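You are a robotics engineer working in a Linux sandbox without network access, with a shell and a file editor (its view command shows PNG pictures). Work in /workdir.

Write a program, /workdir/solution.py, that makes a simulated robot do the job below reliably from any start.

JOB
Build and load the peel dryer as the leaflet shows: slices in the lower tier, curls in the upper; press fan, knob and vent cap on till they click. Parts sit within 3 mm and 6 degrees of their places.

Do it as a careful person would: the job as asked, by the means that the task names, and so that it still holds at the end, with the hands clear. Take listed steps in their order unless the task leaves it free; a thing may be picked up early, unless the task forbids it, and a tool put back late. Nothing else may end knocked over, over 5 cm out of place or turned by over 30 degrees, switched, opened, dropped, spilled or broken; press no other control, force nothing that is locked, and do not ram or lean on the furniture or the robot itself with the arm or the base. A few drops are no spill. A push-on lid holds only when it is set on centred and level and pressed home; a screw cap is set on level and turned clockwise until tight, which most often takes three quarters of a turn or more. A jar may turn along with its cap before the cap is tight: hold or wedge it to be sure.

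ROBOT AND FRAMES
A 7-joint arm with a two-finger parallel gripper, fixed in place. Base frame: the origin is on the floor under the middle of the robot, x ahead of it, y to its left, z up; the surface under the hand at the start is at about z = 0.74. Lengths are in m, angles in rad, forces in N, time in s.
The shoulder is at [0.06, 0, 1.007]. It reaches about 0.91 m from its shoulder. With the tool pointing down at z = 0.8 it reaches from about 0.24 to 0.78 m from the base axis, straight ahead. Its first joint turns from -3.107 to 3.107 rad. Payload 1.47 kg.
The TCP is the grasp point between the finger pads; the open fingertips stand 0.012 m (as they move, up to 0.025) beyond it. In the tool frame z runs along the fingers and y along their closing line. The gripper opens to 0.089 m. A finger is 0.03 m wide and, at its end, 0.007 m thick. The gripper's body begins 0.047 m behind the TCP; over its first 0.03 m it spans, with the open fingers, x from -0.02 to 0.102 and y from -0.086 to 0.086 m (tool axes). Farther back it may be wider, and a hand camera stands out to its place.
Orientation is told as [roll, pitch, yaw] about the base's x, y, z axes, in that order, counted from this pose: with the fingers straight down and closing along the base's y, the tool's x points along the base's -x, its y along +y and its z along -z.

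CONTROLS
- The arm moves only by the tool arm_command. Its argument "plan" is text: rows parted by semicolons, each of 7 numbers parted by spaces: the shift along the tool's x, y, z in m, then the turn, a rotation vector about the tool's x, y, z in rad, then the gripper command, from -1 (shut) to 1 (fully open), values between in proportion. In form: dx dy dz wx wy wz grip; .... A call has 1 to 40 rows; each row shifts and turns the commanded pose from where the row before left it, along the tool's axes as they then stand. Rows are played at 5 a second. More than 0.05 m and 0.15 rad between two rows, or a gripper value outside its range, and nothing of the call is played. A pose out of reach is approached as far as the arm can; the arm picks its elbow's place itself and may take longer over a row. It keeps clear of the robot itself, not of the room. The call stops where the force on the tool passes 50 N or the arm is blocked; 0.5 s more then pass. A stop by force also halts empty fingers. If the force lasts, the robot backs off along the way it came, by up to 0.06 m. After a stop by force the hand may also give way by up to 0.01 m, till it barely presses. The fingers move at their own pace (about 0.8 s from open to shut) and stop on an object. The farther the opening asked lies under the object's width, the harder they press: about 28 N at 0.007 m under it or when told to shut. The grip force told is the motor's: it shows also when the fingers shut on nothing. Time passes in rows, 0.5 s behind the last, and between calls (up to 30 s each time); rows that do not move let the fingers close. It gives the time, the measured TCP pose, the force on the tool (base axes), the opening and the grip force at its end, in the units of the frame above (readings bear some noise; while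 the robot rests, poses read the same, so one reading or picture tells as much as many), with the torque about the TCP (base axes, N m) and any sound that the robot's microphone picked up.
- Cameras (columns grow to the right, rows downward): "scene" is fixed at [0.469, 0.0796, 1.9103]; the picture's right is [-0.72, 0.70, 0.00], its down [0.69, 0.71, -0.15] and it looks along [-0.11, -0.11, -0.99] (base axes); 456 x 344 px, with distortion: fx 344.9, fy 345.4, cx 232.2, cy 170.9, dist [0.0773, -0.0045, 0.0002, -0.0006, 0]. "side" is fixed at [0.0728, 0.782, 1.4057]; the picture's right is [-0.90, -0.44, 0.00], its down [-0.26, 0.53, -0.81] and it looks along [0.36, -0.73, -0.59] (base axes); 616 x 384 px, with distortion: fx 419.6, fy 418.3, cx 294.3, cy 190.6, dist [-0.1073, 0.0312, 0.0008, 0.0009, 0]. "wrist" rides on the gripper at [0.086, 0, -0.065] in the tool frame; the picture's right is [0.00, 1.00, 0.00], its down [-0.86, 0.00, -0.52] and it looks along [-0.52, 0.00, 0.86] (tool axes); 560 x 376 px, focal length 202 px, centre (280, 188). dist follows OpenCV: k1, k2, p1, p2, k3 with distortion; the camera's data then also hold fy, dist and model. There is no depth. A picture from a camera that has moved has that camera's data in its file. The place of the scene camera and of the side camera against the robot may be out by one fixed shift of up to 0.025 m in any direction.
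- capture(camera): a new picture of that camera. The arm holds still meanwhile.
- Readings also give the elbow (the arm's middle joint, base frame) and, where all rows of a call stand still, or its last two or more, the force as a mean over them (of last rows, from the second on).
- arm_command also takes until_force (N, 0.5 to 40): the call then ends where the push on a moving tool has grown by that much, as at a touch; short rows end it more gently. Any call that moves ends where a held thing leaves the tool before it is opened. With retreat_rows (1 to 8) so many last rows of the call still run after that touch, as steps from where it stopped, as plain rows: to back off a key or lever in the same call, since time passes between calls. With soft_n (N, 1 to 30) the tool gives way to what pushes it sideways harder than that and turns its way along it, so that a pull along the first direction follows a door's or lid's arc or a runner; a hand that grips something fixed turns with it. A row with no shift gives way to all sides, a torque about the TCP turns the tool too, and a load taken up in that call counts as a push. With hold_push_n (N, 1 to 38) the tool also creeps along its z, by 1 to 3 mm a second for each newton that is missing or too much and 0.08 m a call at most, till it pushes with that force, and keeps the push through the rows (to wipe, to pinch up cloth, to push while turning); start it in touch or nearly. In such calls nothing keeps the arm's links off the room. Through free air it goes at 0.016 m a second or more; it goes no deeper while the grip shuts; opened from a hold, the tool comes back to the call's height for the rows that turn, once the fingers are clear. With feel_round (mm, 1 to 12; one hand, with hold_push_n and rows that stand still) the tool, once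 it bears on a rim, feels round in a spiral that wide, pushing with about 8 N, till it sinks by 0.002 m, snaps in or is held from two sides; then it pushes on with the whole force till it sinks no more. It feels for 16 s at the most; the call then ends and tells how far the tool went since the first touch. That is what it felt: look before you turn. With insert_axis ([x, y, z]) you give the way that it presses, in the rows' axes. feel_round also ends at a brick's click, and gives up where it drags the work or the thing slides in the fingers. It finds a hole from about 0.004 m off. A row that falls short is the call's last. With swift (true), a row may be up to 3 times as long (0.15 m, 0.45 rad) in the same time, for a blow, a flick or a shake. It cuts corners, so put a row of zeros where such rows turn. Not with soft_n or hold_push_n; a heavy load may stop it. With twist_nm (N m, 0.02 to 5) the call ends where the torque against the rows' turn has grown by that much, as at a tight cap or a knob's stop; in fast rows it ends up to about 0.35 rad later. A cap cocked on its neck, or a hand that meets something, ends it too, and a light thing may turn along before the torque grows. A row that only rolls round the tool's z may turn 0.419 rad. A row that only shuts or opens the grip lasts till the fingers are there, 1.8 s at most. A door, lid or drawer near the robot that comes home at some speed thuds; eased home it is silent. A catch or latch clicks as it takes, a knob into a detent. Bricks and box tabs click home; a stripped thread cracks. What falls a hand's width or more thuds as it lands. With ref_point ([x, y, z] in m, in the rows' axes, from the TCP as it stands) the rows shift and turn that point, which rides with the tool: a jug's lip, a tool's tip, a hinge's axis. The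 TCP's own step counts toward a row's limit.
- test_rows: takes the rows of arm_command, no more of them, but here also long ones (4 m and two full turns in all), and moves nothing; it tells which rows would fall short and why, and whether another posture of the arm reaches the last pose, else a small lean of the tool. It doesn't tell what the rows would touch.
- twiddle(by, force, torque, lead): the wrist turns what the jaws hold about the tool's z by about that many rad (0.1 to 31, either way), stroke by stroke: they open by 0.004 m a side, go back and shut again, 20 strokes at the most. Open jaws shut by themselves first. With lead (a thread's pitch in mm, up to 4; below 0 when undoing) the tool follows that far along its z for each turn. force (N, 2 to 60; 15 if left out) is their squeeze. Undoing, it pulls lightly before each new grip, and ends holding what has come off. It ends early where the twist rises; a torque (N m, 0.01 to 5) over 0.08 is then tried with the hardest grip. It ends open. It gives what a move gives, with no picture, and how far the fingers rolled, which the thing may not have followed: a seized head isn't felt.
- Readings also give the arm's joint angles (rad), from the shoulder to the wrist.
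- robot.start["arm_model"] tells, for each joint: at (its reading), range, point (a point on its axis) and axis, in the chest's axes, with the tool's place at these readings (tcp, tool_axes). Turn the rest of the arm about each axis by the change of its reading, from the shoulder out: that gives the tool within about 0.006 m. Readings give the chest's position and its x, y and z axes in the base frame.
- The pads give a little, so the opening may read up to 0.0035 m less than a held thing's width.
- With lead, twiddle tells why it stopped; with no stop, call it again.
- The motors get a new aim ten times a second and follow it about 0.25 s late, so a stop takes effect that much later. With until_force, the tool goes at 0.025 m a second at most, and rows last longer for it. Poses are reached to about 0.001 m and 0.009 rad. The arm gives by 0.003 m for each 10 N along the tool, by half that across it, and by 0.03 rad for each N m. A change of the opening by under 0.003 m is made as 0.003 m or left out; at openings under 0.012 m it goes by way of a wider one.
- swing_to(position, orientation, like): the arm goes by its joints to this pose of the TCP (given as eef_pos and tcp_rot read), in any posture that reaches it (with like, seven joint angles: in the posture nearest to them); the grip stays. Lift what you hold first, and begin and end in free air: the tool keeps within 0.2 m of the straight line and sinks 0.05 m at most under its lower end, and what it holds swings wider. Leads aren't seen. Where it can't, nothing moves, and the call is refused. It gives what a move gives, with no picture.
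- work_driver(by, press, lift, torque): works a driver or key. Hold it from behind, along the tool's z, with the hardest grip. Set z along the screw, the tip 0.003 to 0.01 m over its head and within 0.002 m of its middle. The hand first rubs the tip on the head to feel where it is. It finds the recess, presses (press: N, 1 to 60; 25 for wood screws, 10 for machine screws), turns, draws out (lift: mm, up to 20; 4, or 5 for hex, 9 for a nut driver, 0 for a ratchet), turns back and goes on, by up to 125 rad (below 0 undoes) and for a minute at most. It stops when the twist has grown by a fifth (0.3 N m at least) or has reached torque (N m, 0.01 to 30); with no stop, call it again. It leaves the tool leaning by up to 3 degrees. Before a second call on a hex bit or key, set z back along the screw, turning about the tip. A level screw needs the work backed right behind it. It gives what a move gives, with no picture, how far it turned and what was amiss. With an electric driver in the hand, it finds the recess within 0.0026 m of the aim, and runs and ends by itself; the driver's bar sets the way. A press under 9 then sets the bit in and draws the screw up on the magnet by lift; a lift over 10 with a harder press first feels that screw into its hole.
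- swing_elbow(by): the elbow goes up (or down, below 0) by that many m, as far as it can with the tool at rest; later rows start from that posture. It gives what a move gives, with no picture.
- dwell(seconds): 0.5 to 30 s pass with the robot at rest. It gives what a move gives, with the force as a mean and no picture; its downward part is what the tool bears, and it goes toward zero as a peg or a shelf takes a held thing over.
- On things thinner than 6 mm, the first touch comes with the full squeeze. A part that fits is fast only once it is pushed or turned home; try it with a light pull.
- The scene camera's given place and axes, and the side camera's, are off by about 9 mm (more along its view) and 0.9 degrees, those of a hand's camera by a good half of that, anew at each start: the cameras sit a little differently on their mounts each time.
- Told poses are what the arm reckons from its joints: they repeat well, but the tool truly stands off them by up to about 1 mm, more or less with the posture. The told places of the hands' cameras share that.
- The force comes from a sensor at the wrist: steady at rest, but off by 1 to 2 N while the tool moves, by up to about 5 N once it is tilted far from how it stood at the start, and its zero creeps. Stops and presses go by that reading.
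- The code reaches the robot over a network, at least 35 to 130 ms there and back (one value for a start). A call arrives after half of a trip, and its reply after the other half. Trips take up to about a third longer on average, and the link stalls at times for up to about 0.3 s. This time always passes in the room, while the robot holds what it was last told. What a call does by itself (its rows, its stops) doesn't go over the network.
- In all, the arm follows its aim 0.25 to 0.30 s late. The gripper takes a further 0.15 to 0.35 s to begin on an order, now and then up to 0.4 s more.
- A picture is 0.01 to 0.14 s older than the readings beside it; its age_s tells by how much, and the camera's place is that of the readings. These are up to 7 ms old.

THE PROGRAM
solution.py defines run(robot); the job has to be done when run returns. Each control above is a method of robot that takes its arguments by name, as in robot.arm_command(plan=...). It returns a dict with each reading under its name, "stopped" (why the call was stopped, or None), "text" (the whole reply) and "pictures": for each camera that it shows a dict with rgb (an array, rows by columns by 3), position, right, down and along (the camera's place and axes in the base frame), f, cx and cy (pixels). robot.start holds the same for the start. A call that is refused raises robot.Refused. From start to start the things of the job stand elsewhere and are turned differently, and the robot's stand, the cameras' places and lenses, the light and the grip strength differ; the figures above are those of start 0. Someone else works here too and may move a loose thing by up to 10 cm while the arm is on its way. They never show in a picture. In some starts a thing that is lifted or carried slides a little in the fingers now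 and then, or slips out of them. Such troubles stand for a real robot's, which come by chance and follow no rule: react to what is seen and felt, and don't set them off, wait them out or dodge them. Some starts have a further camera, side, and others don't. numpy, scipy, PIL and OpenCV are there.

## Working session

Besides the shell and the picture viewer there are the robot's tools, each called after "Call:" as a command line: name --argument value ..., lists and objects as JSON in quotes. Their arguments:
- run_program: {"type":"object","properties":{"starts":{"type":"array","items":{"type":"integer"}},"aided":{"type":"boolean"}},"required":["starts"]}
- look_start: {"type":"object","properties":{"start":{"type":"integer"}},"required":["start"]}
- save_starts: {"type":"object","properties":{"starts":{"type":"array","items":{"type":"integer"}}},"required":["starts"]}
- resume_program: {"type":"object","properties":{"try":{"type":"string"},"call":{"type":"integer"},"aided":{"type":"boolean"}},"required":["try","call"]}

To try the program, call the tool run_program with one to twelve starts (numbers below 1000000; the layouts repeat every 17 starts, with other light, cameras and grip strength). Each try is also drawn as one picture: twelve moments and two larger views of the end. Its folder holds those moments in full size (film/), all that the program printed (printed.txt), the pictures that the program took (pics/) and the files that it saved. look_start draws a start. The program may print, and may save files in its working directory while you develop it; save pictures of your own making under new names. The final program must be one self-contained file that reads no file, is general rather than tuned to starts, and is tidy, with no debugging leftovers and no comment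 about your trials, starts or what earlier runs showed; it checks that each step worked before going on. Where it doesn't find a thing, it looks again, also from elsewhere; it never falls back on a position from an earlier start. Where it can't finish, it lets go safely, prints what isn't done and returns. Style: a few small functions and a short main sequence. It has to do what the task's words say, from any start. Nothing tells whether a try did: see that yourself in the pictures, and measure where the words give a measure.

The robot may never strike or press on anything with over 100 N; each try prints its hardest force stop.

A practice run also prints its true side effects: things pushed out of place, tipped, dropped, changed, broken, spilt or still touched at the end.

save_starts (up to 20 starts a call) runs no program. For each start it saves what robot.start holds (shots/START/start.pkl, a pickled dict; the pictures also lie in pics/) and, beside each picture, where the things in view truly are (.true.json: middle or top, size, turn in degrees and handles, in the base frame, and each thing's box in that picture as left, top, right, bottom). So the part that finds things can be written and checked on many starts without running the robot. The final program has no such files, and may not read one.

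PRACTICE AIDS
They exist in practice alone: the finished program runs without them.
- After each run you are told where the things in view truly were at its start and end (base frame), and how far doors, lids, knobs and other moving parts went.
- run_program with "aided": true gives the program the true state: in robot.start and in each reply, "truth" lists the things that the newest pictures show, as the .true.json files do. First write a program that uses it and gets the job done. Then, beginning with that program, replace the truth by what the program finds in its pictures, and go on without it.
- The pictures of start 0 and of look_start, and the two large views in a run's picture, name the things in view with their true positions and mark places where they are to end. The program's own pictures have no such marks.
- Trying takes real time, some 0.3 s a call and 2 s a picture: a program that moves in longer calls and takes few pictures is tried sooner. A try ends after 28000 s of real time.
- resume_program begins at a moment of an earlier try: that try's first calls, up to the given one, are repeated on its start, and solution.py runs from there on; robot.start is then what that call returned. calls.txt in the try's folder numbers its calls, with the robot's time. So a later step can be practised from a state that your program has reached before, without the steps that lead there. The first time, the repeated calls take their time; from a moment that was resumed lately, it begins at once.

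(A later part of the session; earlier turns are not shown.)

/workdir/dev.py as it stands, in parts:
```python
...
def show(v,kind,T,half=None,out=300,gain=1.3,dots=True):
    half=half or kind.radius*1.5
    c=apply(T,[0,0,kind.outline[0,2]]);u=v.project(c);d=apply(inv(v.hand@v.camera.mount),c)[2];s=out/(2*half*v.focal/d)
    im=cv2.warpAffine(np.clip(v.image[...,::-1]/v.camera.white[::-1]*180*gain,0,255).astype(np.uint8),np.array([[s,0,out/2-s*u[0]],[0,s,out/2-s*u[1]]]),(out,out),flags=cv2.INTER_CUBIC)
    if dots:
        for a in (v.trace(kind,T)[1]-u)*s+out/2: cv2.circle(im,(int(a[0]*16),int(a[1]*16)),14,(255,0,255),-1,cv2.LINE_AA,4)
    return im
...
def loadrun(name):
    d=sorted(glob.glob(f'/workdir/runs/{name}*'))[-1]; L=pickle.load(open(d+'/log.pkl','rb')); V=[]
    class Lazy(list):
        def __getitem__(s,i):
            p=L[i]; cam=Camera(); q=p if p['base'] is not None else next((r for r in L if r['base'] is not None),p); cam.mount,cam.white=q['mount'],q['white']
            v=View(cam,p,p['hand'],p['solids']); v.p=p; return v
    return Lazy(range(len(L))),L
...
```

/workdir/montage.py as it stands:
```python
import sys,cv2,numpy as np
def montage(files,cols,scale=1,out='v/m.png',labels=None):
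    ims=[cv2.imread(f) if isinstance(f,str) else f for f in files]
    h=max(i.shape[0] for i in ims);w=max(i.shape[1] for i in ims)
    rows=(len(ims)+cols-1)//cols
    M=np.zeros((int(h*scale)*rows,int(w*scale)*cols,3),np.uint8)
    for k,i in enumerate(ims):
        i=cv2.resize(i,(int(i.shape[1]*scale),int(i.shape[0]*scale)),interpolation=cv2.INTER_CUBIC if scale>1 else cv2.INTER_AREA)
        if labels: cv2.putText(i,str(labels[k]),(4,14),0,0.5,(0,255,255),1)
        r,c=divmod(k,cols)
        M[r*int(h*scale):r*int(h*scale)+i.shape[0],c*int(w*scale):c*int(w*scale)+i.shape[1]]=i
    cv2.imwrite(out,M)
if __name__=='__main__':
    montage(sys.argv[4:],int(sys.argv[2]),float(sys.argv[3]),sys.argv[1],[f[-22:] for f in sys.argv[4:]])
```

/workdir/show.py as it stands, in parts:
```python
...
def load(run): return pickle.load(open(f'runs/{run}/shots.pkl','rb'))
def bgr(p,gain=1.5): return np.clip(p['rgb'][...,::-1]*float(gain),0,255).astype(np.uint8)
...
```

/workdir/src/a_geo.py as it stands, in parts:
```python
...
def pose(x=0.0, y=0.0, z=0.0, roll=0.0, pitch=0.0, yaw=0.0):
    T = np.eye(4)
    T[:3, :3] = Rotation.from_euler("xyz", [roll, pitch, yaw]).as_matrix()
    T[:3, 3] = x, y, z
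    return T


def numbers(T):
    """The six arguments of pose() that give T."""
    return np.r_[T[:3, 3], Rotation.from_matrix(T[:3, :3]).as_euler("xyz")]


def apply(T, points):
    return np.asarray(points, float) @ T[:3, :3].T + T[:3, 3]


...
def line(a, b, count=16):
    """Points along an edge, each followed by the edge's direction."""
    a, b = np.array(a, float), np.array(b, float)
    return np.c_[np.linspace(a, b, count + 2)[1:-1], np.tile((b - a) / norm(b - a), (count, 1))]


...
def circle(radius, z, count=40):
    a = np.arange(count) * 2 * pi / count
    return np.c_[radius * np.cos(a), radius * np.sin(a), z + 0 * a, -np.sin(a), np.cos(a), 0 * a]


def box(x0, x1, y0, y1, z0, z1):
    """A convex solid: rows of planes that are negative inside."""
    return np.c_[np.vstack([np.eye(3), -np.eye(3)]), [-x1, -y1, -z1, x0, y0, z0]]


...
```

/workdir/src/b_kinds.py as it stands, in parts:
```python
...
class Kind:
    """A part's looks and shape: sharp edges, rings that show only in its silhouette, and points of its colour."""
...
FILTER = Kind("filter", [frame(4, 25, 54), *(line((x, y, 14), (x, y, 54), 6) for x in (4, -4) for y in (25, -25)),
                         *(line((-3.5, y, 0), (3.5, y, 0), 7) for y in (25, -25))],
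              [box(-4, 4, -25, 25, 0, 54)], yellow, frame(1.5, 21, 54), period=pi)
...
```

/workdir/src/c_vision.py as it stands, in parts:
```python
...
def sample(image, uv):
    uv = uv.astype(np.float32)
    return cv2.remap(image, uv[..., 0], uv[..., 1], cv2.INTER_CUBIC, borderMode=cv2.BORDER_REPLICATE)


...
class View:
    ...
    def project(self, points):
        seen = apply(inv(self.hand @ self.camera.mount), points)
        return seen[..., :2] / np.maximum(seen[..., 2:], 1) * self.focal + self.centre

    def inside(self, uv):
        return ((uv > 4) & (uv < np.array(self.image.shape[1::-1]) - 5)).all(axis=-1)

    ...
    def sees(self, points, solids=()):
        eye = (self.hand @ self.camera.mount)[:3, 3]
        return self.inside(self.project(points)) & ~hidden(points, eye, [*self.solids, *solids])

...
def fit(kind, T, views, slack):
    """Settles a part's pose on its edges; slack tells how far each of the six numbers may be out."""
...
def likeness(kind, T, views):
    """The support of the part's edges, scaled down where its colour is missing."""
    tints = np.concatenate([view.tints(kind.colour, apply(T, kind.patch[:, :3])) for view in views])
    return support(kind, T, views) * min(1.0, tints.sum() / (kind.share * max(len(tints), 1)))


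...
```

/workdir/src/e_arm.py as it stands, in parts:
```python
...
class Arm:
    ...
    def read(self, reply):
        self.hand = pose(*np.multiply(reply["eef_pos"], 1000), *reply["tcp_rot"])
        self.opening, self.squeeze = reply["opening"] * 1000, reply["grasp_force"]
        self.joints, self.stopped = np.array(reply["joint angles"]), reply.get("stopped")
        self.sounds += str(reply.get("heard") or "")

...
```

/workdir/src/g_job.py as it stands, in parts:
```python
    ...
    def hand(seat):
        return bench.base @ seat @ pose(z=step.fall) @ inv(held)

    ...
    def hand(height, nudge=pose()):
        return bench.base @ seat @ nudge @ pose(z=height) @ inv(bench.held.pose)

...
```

View /workdir/v/a.png

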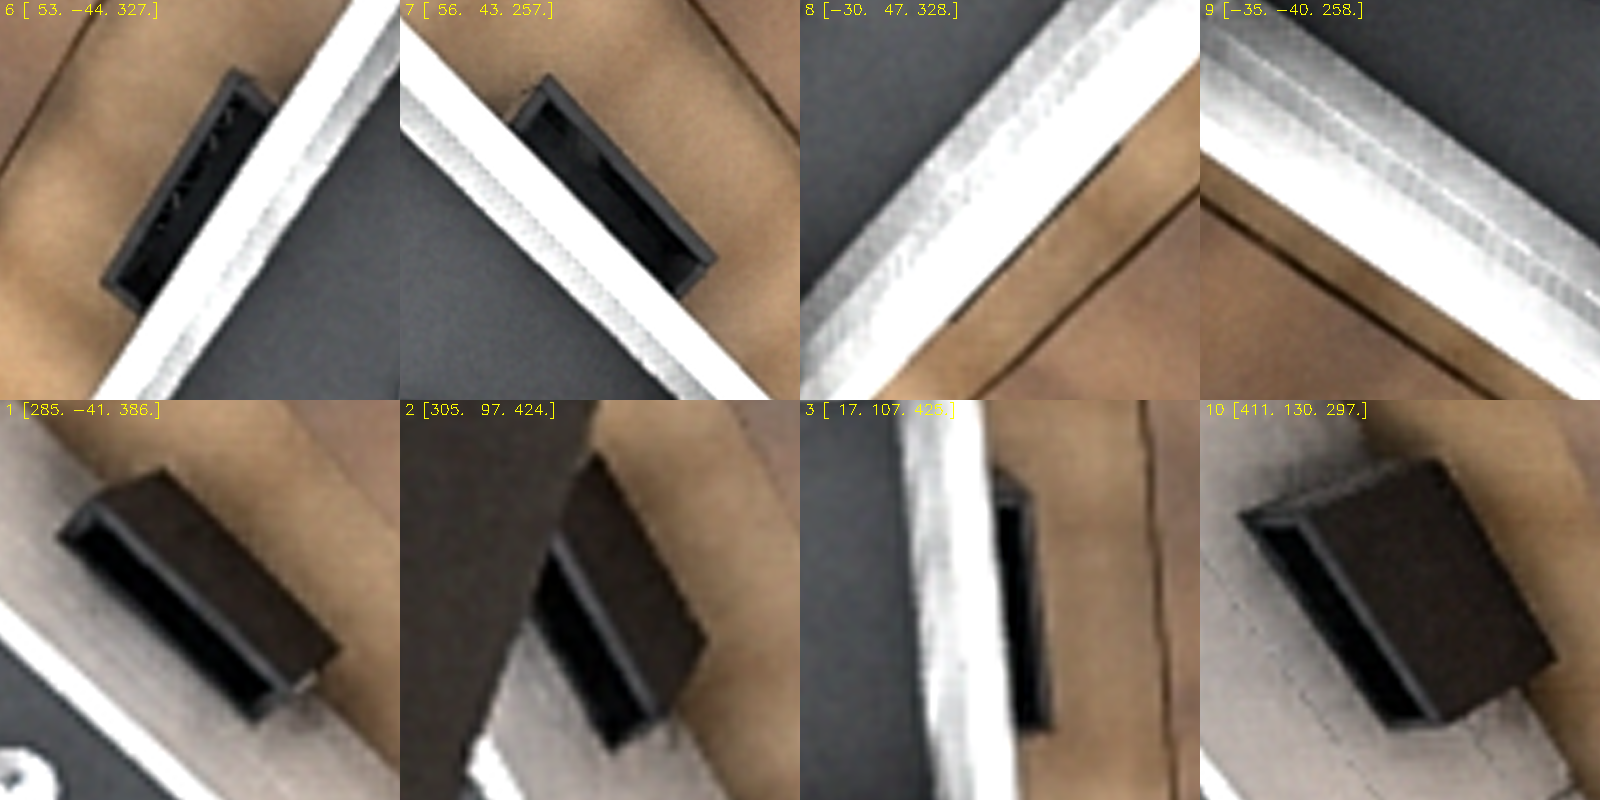

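```bash
cd /workdir && cat > t.py <<'E'
exec(open('dev.py').read())
ims=[];lab=[]
def K(xo,yo,z,t=3,zb=0):
    return Kind('pocket',[line((xo,-yo,z),(xo,yo,z),20),line((70,-yo,z),(xo,-yo,z),6),line((70,yo,z),(xo,yo,z),6),
       line((xo-t,-yo+t,z),(xo-t,yo-t,z),20),line((70,-yo+t,z),(xo-t,-yo+t,z),6),line((70,yo-t,z),(xo-t,yo-t,z),6),line((70,-yo,z),(70,yo,z),20),line((xo,-yo,zb),(xo,yo,zb),20),line((xo,yo,zb),(xo,yo,z),8),line((xo,-yo,zb),(xo,-yo,z),8)],[box(0,1,0,1,0,1)],grey,circle(1,1))
k=K(86,29,36)
for run,idx in (('014_start0',(6,7,1,10)),):
    V,L=loadrun(run); B=L[10]['base']
    for i in idx:
        v=V[i]; v.solids=[]
        e=apply(inv(B),(v.hand@v.camera.mount)[:3,3])
        c=B@pose(78,0,-30)
        im=show(v,FILTER,c,half=45,out=700,dots=False,gain=3)
        cc=apply(c,[0,0,54]);u=v.project(cc);d=apply(inv(v.hand@v.camera.mount),cc)[2];s=700/(2*45*v.focal/d)
        for a in (v.project(apply(B,k.edges[:,:3]))-u)*s+350: cv2.circle(im,(int(a[0]),int(a[1])),2,(255,0,255),-1)
        ims.append(im); lab.append(f'{i} {e.round()}')
montage(ims,2,1,'v/a.png',lab)
E
python t.py
```

```text
(no output)
```

View /workdir/v/a.png

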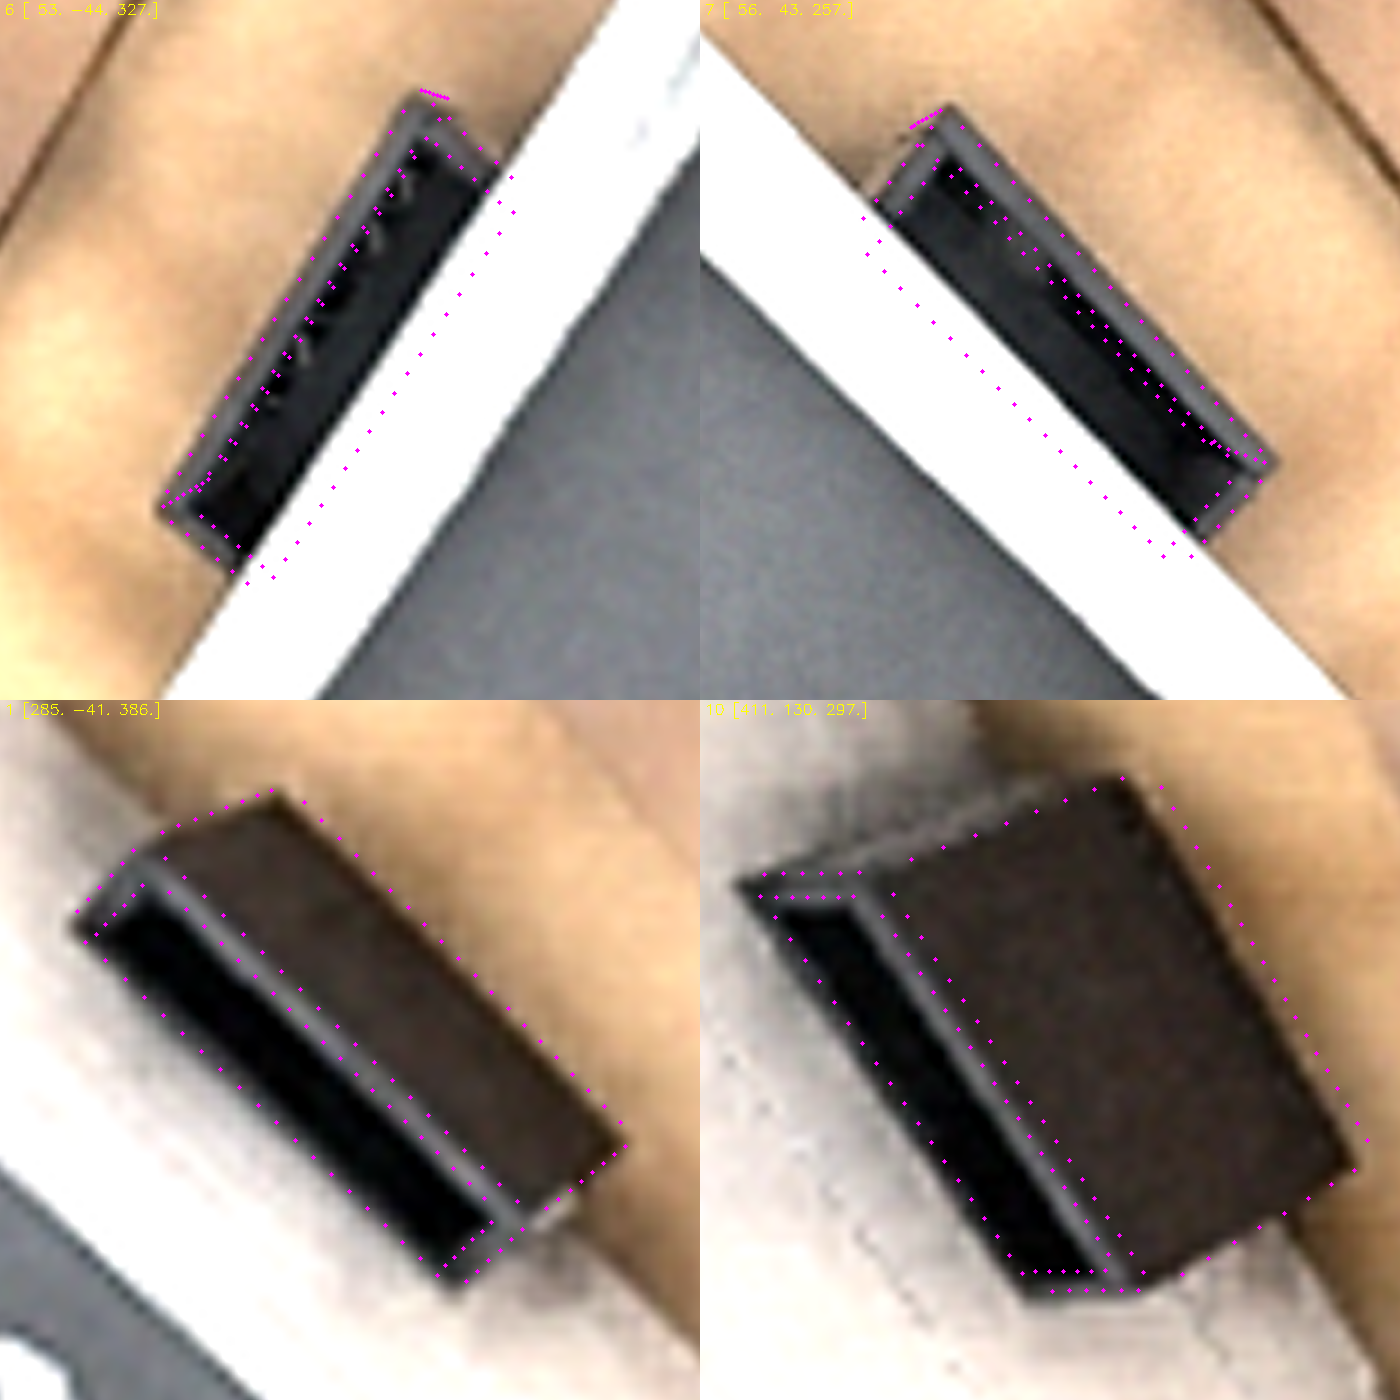

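```bash
cd /workdir && cat show.py; python - <<'E'
import pickle,cv2,numpy as np
S=pickle.load(open('runs/002_start0/shots.pkl','rb'))
print(type(S),len(S))
for k in (S if isinstance(S,dict) else range(len(S))):
    p=S[k]; print(k,type(p), [kk for kk in p][:12] if isinstance(p,dict) else '')
E
ls runs/002_start0/pics
```

```text
from lib import *
from montage import montage
def load(run): return pickle.load(open(f'runs/{run}/shots.pkl','rb'))
def bgr(p,gain=1.5): return np.clip(p['rgb'][...,::-1]*float(gain),0,255).astype(np.uint8)
def crop(p,X,half,out=400,gain=1.5):
    u,v=project(p,X); d=(np.array(X)-p['position'])@p['along']; h=half*p['f']/d; s=out/(2*h)
    M=np.array([[s,0,out/2-s*u],[0,s,out/2-s*v]])
    return cv2.warpAffine(bgr(p,gain),M,(out,out),flags=cv2.INTER_CUBIC)
<class 'list'> 13
0 <class 'dict'> ['position', 'right', 'down', 'along', 'f', 'cx', 'cy', 'age_s', 'rgb', 'eef_pos', 'tcp_rot', 'name']
1 <class 'dict'> ['position', 'right', 'down', 'along', 'f', 'cx', 'cy', 'age_s', 'rgb', 'eef_pos', 'tcp_rot', 'name']
2 <class 'dict'> ['position', 'right', 'down', 'along', 'f', 'cx', 'cy', 'age_s', 'rgb', 'eef_pos', 'tcp_rot', 'name']
3 <class 'dict'> ['position', 'right', 'down', 'along', 'f', 'cx', 'cy', 'age_s', 'rgb', 'eef_pos', 'tcp_rot', 'name']
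4 <class 'dict'> ['position', 'right', 'down', 'along', 'f', 'cx', 'cy', 'age_s', 'rgb', 'eef_pos', 'tcp_rot', 'name']
5 <class 'dict'> ['position', 'right', 'down', 'along', 'f', 'cx', 'cy', 'age_s', 'rgb', 'eef_pos', 'tcp_rot', 'name']
6 <class 'dict'> ['position', 'right', 'down', 'along', 'f', 'cx', 'cy', 'age_s', 'rgb', 'eef_pos', 'tcp_rot', 'name']
7 <class 'dict'> ['position', 'right', 'down', 'along', 'f', 'cx', 'cy', 'age_s', 'rgb', 'eef_pos', 'tcp_rot', 'name']
8 <class 'dict'> ['position', 'right', 'down', 'along', 'f', 'cx', 'cy', 'age_s', 'rgb', 'eef_pos', 'tcp_rot', 'name']
9 <class 'dict'> ['position', 'right', 'down', 'along', 'f', 'cx', 'cy', 'age_s', 'rgb', 'eef_pos', 'tcp_rot', 'name']
10 <class 'dict'> ['position', 'right', 'down', 'along', 'f', 'cx', 'cy', 'age_s', 'rgb', 'eef_pos', 'tcp_rot', 'name']
11 <class 'dict'> ['position', 'right', 'down', 'along', 'f', 'cx', 'cy', 'age_s', 'rgb', 'eef_pos', 'tcp_rot', 'name']
12 <class 'dict'> ['position', 'right', 'down', 'along', 'f', 'cx', 'cy', 'age_s', 'rgb', 'eef_pos', 'tcp_rot', 'name']
000_scene.json
000_scene.png
000_side.json
000_side.png
000_wrist.json
000_wrist.png
003_wrist.json
003_wrist.png
006_wrist.json
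006_wrist.png
008_wrist.json
008_wrist.png
010_wrist.json
010_wrist.png
013_wrist.json
013_wrist.png
015_wrist.json
015_wrist.png
017_wrist.json
017_wrist.png
020_wrist.json
020_wrist.png
022_wrist.json
022_wrist.png
025_wrist.json
025_wrist.png
027_wrist.json
027_wrist.png
029_wrist.json
029_wrist.png
032_wrist.json
032_wrist.png
```

```bash
cd /workdir && python - <<'E'
from show import *
S=load('002_start0')
montage([bgr(p,1.3) for p in S],4,0.7,'v/a.png',[f"{i} {p['name']}" for i,p in enumerate(S)])
E
```

```text
(no output)
```

View /workdir/v/a.png

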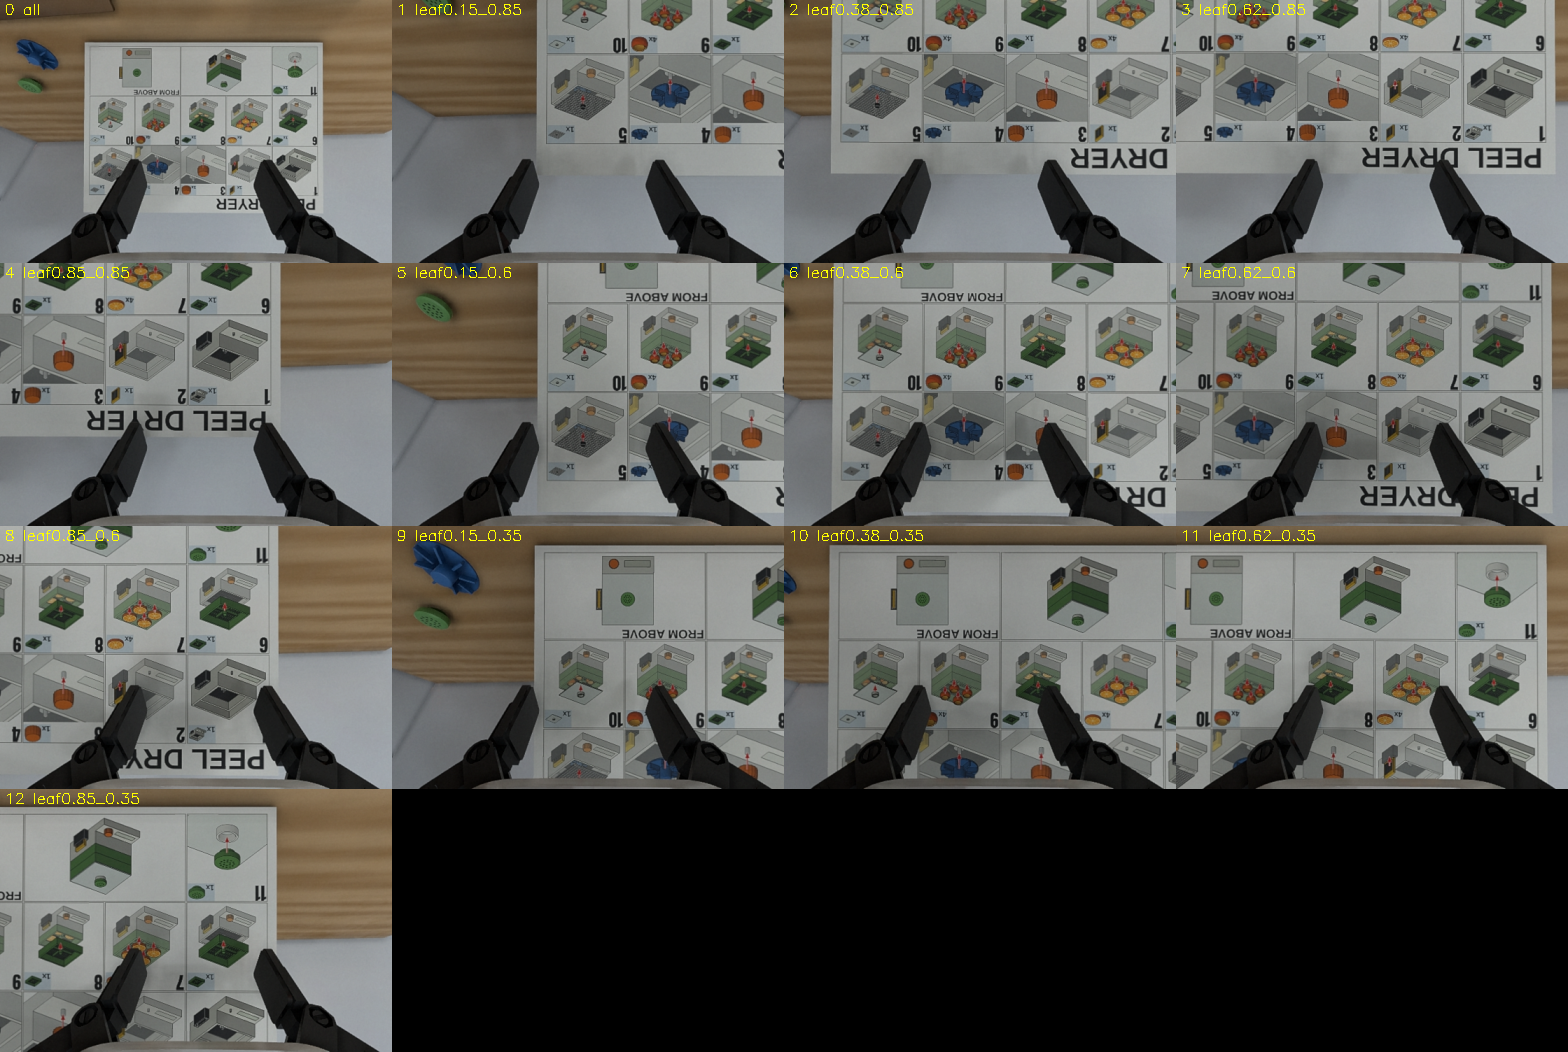

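```bash
cd /workdir && python - <<'E'
from show import *
S=load('002_start0')
def cr(i,x,y,h,out=700):
    im=bgr(S[i],1.9); s=out/(2*h)
    M=np.array([[-s,0,out/2+s*x],[0,-s,out/2+s*y]])
    return cv2.warpAffine(im,M,(out,out),flags=cv2.INTER_CUBIC)
montage([cr(11,278,85,60),cr(12,148,92,60),cr(4,190,120,60),cr(9,330,90,60)],2,1,'v/a.png',['a','b','c','d'])
E
```

```text
(no output)
```

View /workdir/v/a.png

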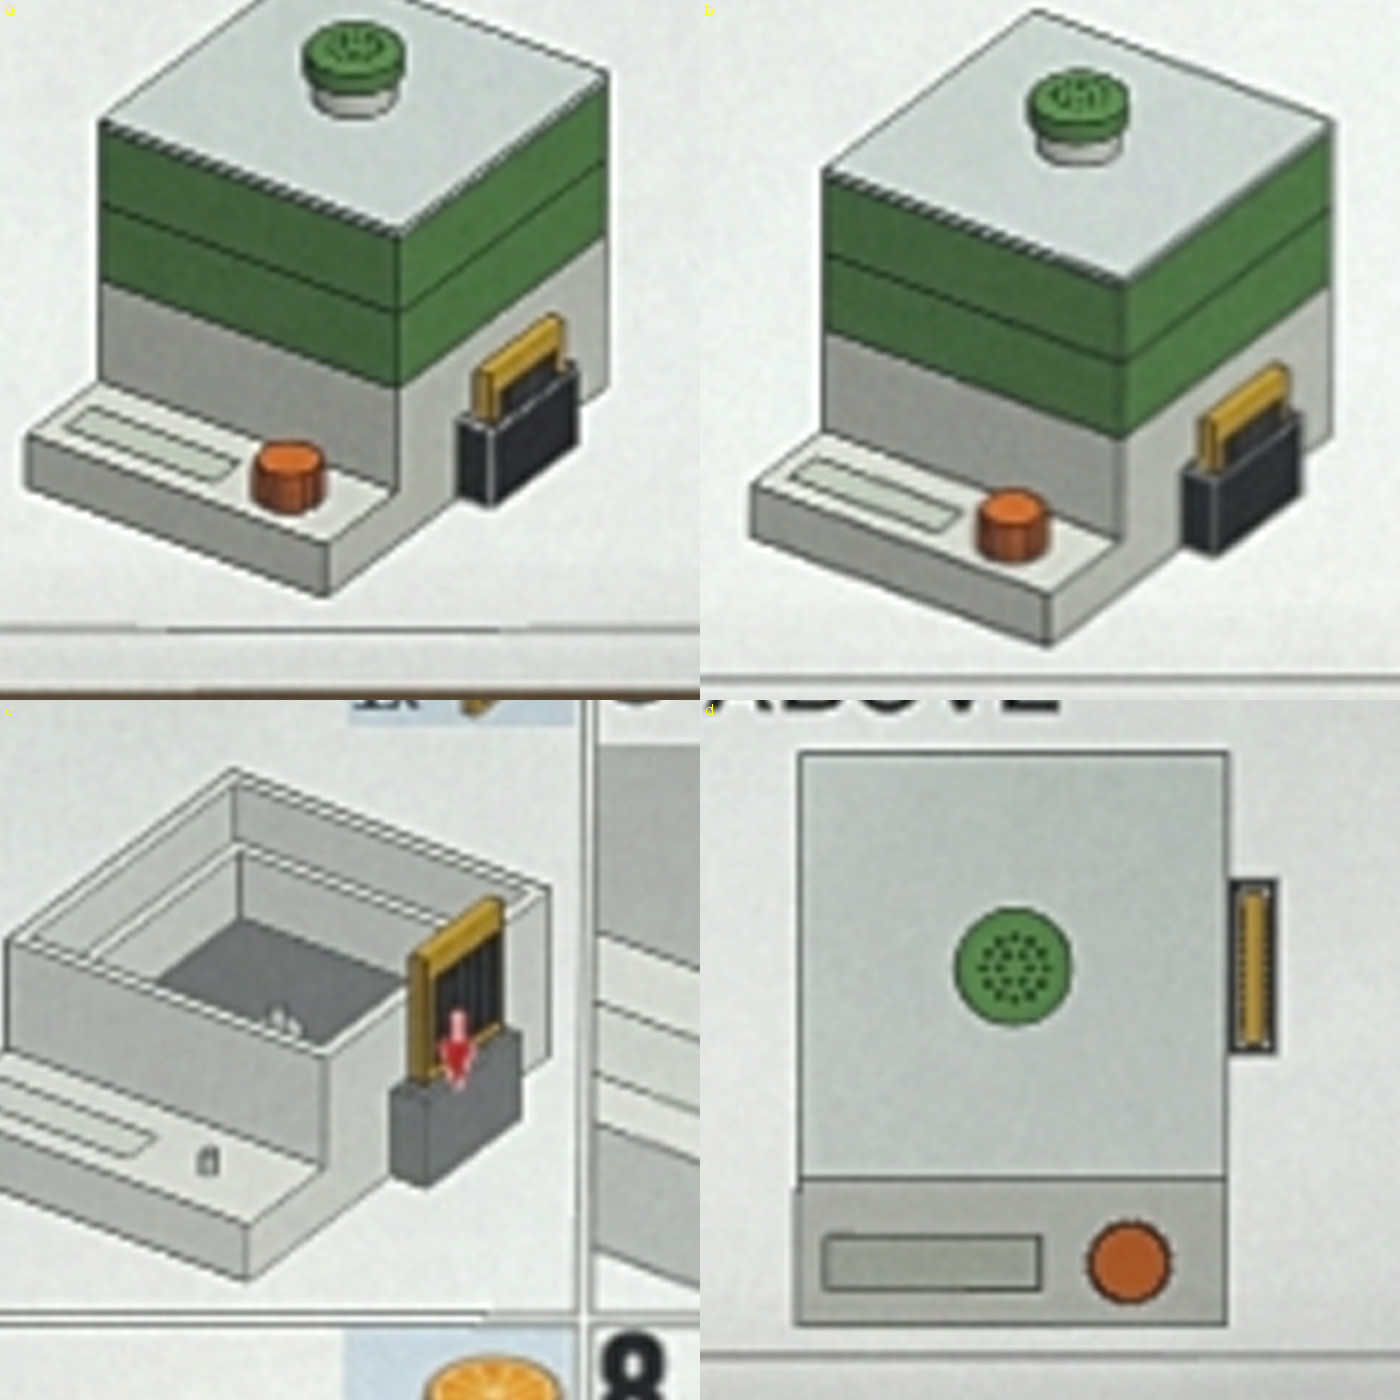

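```bash
cd /workdir && cat runs/014_start1/printed.txt | cut -c1-300| head -30; cat > t.py <<'E'
exec(open('dev.py').read())
ims=[];lab=[]
for run,idx in (('014_start1',(20,21)),('014_start0',(35,36))):
    V,L=loadrun(run); B=L[idx[1]+1]['base']
    vs=[V[i] for i in idx]
    best=max((fit(FILTER,B@pose(78,0,z),vs,[4,4,6,.1,.2,.1]) for z in (4,10,16,22,28)),key=lambda T:likeness(FILTER,T,vs))
    print(run,(numbers(inv(B)@best)*[1,1,1,57.3,57.3,57.3]).round(1),likeness(FILTER,best,vs))
    # later side views
    out=[]
    for i in range(idx[1]+1,min(len(L),idx[1]+45)):
        v=V[i]; B=L[i]['base']; e=apply(inv(B),(v.hand@v.camera.mount)[:3,3])
        c=apply(B,[78,0,40]); u=v.project(c)
        if e[0]>160 and v.inside(u) and v.sees(c[None])[0]: out.append((norm(e),i,e))
    for _,i,e in sorted(out,key=lambda o:o[0])[:3]:
        ims.append(show(V[i],FILTER,L[i]['base']@pose(78,0,-10),half=60,out=450,dots=False,gain=1.8)); lab.append(f'{run} {i} {e.round()}')
montage(ims,3,1,'v/a.png',lab)
E
python t.py
```

```text
Trying again: the filter is not seen in the fingers.
SKIP the filter could not be fitted
Trying again: the fan does not go in.
Trying again: there is no way to grip the slice.
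SKIP the slice could not be fitted
Trying again: there is no way to grip the curl.
Trying again: there is no way to grip the curl.
Trying again: there is no way to grip the curl.
SKIP the curl could not be fitted
Trying again: the dryer is not clearly seen.
SKIP the dryer is not clearly seen
The dryer is built and loaded.
real 1022 cpu 228 pics 165
014_start1 [79.   3.9 11.4  0.4 -0.   0.7] 0.5133531826307526
014_start0 [78.3 -3.6 19.2 -1.7  0.3 -0.1] 0.5857282970084605
```

View /workdir/v/a.png

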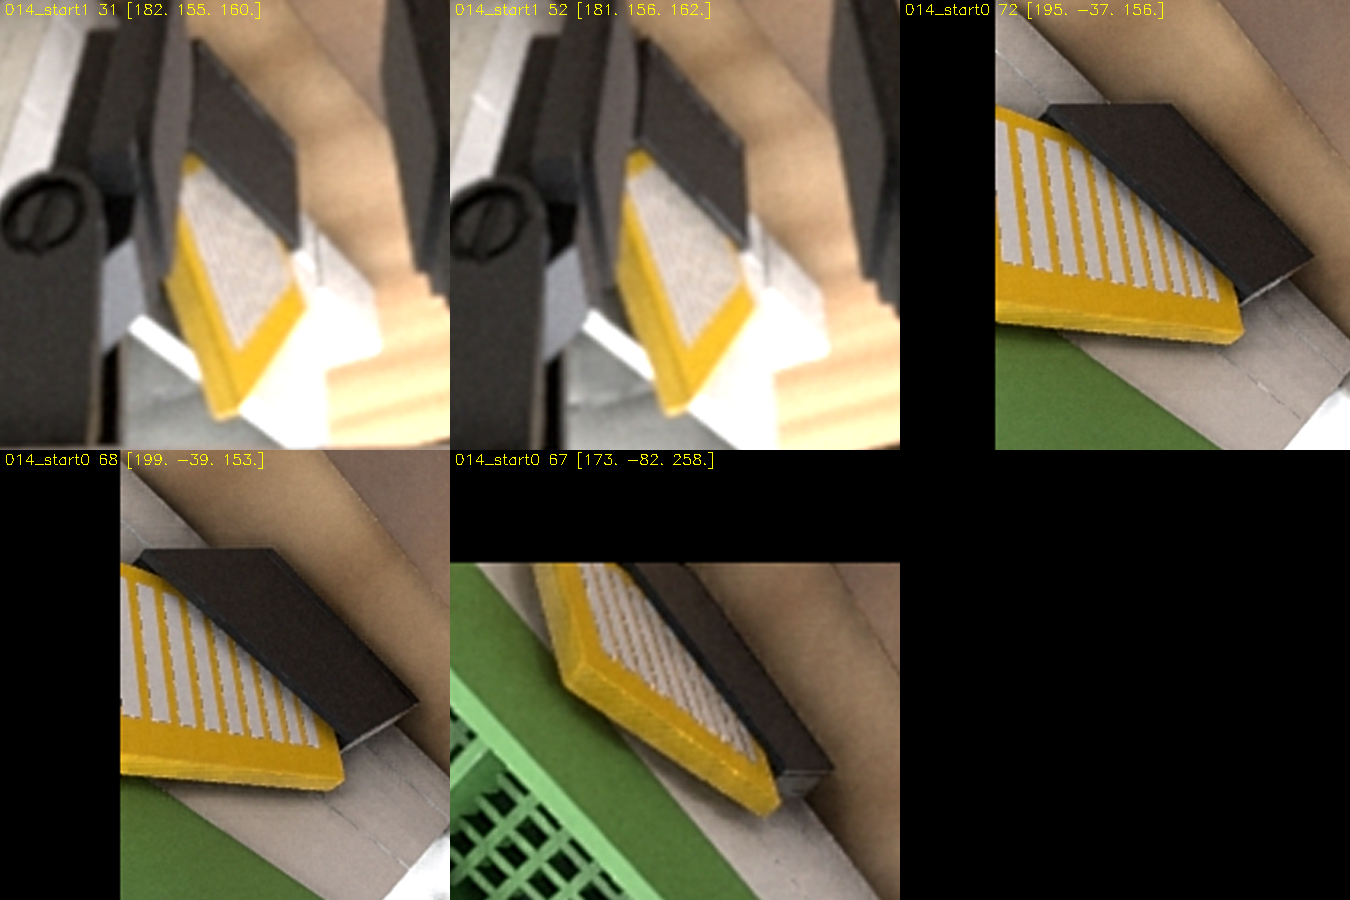

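```bash
cd /workdir && cat > t.py <<'E'
exec(open('dev.py').read())
ims=[];lab=[]
xs=np.arange(62,94,0.05); ys=np.arange(-36,36,0.05)
for run,idx in (('014_start0',range(13,28)),('014_start4',range(13,28)),('014_start8',range(17,30)),('014_start0',(29,30)),('014_start1',(14,15))):
    V,L=loadrun(run); acc=0
    for i in idx:
        v=V[i]; B=L[i+1]['base']
        g=apply(B,np.dstack([*np.meshgrid(xs,ys),np.full((len(ys),len(xs)),38.)]))
        acc=acc+sample(v.light,v.project(g))
    print(apply(inv(B),(v.hand@v.camera.mount)[:3,3]))
    im=np.clip(np.maximum(acc/len(idx),0)**(1/2.2)*255*2.8,0,255).astype(np.uint8)[...,::-1].copy()
    for x in (70,73,83,86):
        for y in range(-35,36,5): cv2.circle(im,(int((x-62)*20),int((y+36)*20)),3,(255,0,255),-1)
    for y in (-29,-26,26,29):
        for x in range(64,94,3): cv2.circle(im,(int((x-62)*20),int((y+36)*20)),3,(0,255,0),-1)
    ims.append(im); lab.append(run)
montage(ims,5,0.55,'v/a.png',lab)
E
python t.py
```

```text
[ 75.98967838  87.93588692 190.53533807]
[ 74.68076114 -83.84658206 204.99480293]
[ 79.53897135   9.8338558  231.23595501]
[ 83.52975219 107.35205222 207.23712218]
[ 71.77255924 108.52920476 209.94718201]
```

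View /workdir/v/a.png

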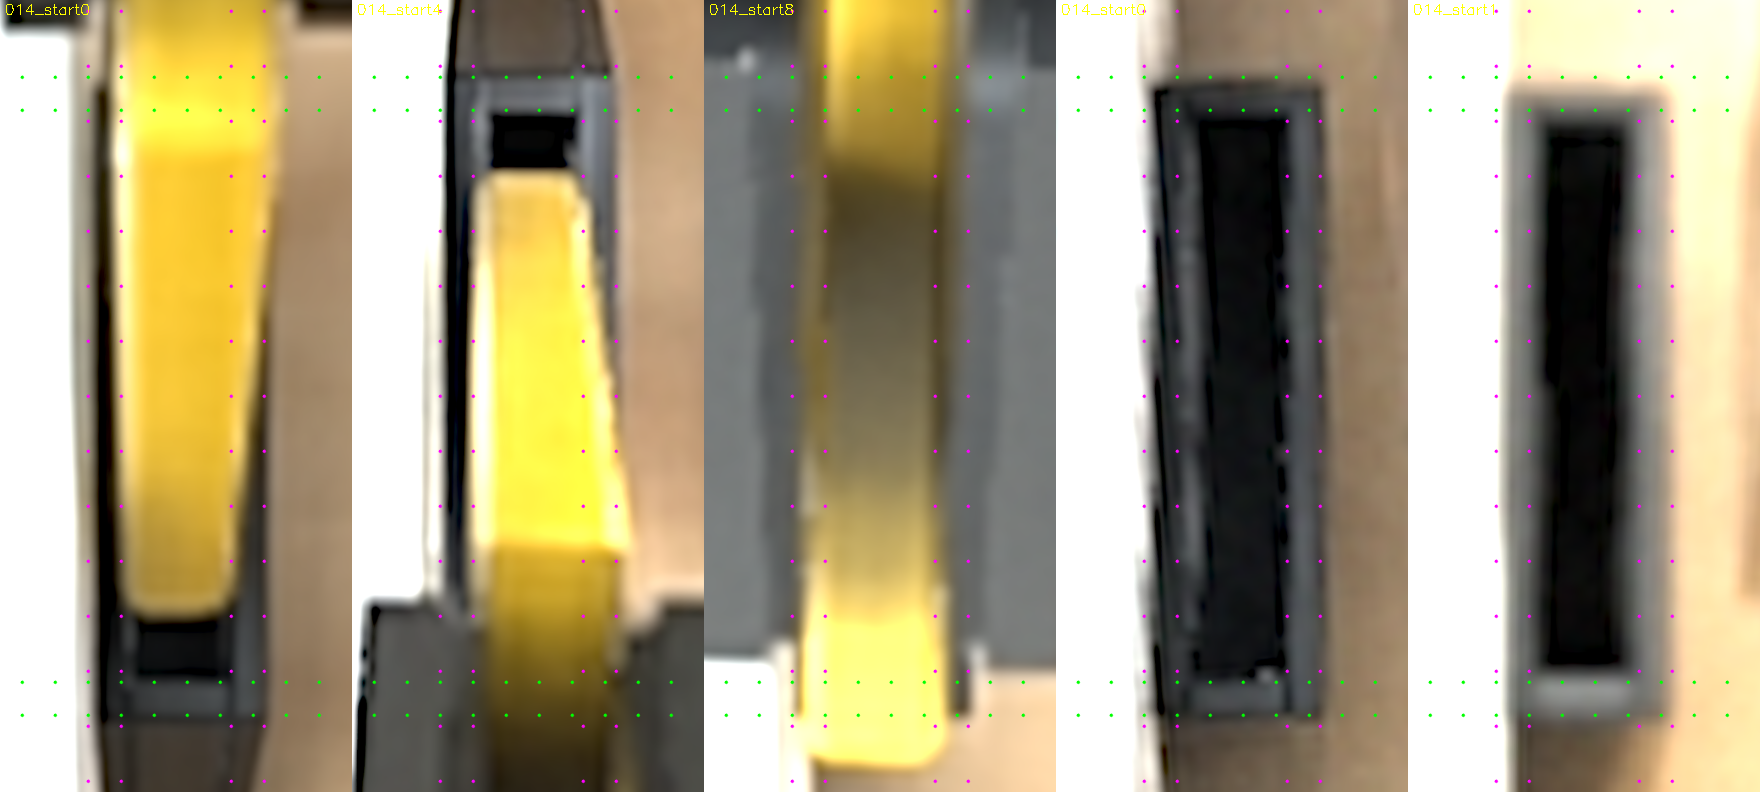

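```bash
cd /workdir && cat > t.py <<'E'
exec(open('dev.py').read())
import matplotlib; matplotlib.use('Agg')
E
python -c "import matplotlib" 2>&1; cat > t.py <<'E'
exec(open('dev.py').read())
def edges(p,xs):
    g=np.gradient(p,xs); out=[]
    for i in range(2,len(g)-2):
        if abs(g[i])>abs(g[i-1]) and abs(g[i])>=abs(g[i+1]) and abs(g[i])>0.15*np.median(p): out.append((round(xs[i],2),round(g[i]/np.median(p),1)))
    return [(float(a),float(b)) for a,b in out]
for run,idx,ys in (('014_start0',range(13,28),(22.5,24.5)),('014_start4',range(13,28),(-24.5,-23.5)),('014_start0',(29,30),(-15,15)),('014_start1',(14,15),(-15,15)),('014_start8',(12,13),(-15,15))):
    V,L=loadrun(run); acc=0;acy=0
    xs=np.arange(68,90,0.05); yy=np.arange(-32,32,0.05)
    for i in idx:
        v=V[i]; B=L[i+1]['base']
        g=apply(B,np.dstack([*np.meshgrid(xs,np.linspace(*ys,30)),np.full((30,len(xs)),38.)]))
        acc=acc+sample(v.light,v.project(g)).mean((0,2))
        g=apply(B,np.dstack([*np.meshgrid(np.linspace(76.5,80.5,10),yy),np.full((len(yy),10),38.)]))
        acy=acy+sample(v.light,v.project(g)).mean((1,2))
    sm=lambda p: cv2.GaussianBlur(p[None].astype(np.float32),(0,0),4)[0]
    print(run,'x',edges(sm(acc),xs)); print('    y',[e for e in edges(sm(np.minimum(acy,np.percentile(acy,99))),yy) if abs(e[0])>23])
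    if len(idx)>2: print((sm(acc)[::10]/len(idx)*1000).round(1))
E
python t.py
```

```text
Traceback (most recent call last):
  File "<string>", line 1, in <module>
    import matplotlib
ModuleNotFoundError: No module named 'matplotlib'
014_start0 x [(68.45, -122.69999694824219), (70.2, -38.29999923706055), (71.7, 1.399999976158142), (73.2, 1.399999976158142), (74.2, -1.7999999523162842), (81.85, 0.6000000238418579), (83.45, 4.5), (85.1, -1.399999976158142), (86.6, 9.199999809265137), (87.8, -0.20000000298023224), (88.4, 0.4000000059604645), (89.5, -0.20000000298023224)]
    y [(-26.65, 0.20000000298023224), (-24.35, -0.20000000298023224)]
[207.3 142.4  79.7  62.8  43.9  17.3   2.2  -0.6   0.3   0.6   1.1   2.    1.8   0.6   0.2   0.3   0.3   0.3   0.3   0.2   0.2   0.2   0.2   0.2   0.1   0.1   0.1   0.2   0.6   0.8   1.4   4.2   6.7
   6.8   5.9   4.9   5.8  10.8  16.9  19.3  19.4  19.6  19.7  19.7]
014_start4 x [(68.3, -12.600000381469727), (69.1, 1.5), (70.05, -13.800000190734863), (71.25, 1.100000023841858), (73.05, 1.399999976158142), (74.3, -1.7000000476837158), (82.8, 2.0999999046325684), (83.95, -1.0), (85.0, -0.30000001192092896), (86.2, 1.600000023841858), (87.4, -0.4000000059604645)]
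    y [(-28.8, 0.20000000298023224), (-26.0, -0.30000001192092896)]
[294.7 221.1 190.3 188.4 109.3  19.9  -3.6   3.3   5.5   7.3  15.2  23.8  20.7   8.3  -0.1  -0.9  -0.1   0.    0.    0.    0.    0.    0.    0.   -0.   -0.1  -0.1  -0.1   0.5   7.9  23.2  31.2  26.
  20.5  18.2  17.   23.5  35.   39.9  38.   36.5  36.9  37.8  38.9]
014_start0 x [(68.6, -10.5), (70.3, -13.800000190734863), (73.5, 1.100000023841858), (74.9, -1.399999976158142), (83.45, 1.2000000476837158), (85.25, -0.6000000238418579), (86.7, 1.7999999523162842), (89.45, 0.20000000298023224)]
    y [(-31.05, 3.299999952316284), (-29.1, -36.5), (-27.75, 2.0999999046325684), (-27.15, -1.100000023841858), (-25.9, -7.900000095367432), (-24.4, 0.699999988079071), (24.0, -0.800000011920929), (26.2, 14.5), (28.45, -11.800000190734863), (29.55, 10.699999809265137), (31.05, -1.600000023841858), (31.7, 2.200000047683716)]
014_start1 x [(69.25, -7.900000095367432), (72.35, -0.30000001192092896), (73.2, -0.6000000238418579), (82.9, 0.6000000238418579), (86.25, 1.399999976158142)]
    y [(-28.6, -513.2000122070312), (-27.5, -377.5), (-26.2, -206.60000610351562), (23.55, -9.199999809265137), (25.65, 282.1000061035156), (28.2, -132.60000610351562), (29.1, -105.30000305175781), (31.15, 9.399999618530273)]
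014_start8 x [(68.5, 3.200000047683716), (70.05, -21.0), (71.85, 0.5), (73.4, 0.5), (74.6, -0.6000000238418579), (83.2, 3.0), (85.0, -1.2999999523162842), (86.55, 3.299999952316284), (89.0, 0.20000000298023224)]
    y [(-31.15, -1.0), (-30.4, 0.8999999761581421), (-29.0, -7.199999809265137), (-27.5, 0.6000000238418579), (-26.1, -4.800000190734863), (-24.1, 0.20000000298023224), (24.4, -0.20000000298023224), (26.0, 6.0), (28.15, -2.4000000953674316), (29.35, 3.799999952316284), (31.65, 0.5)]
```

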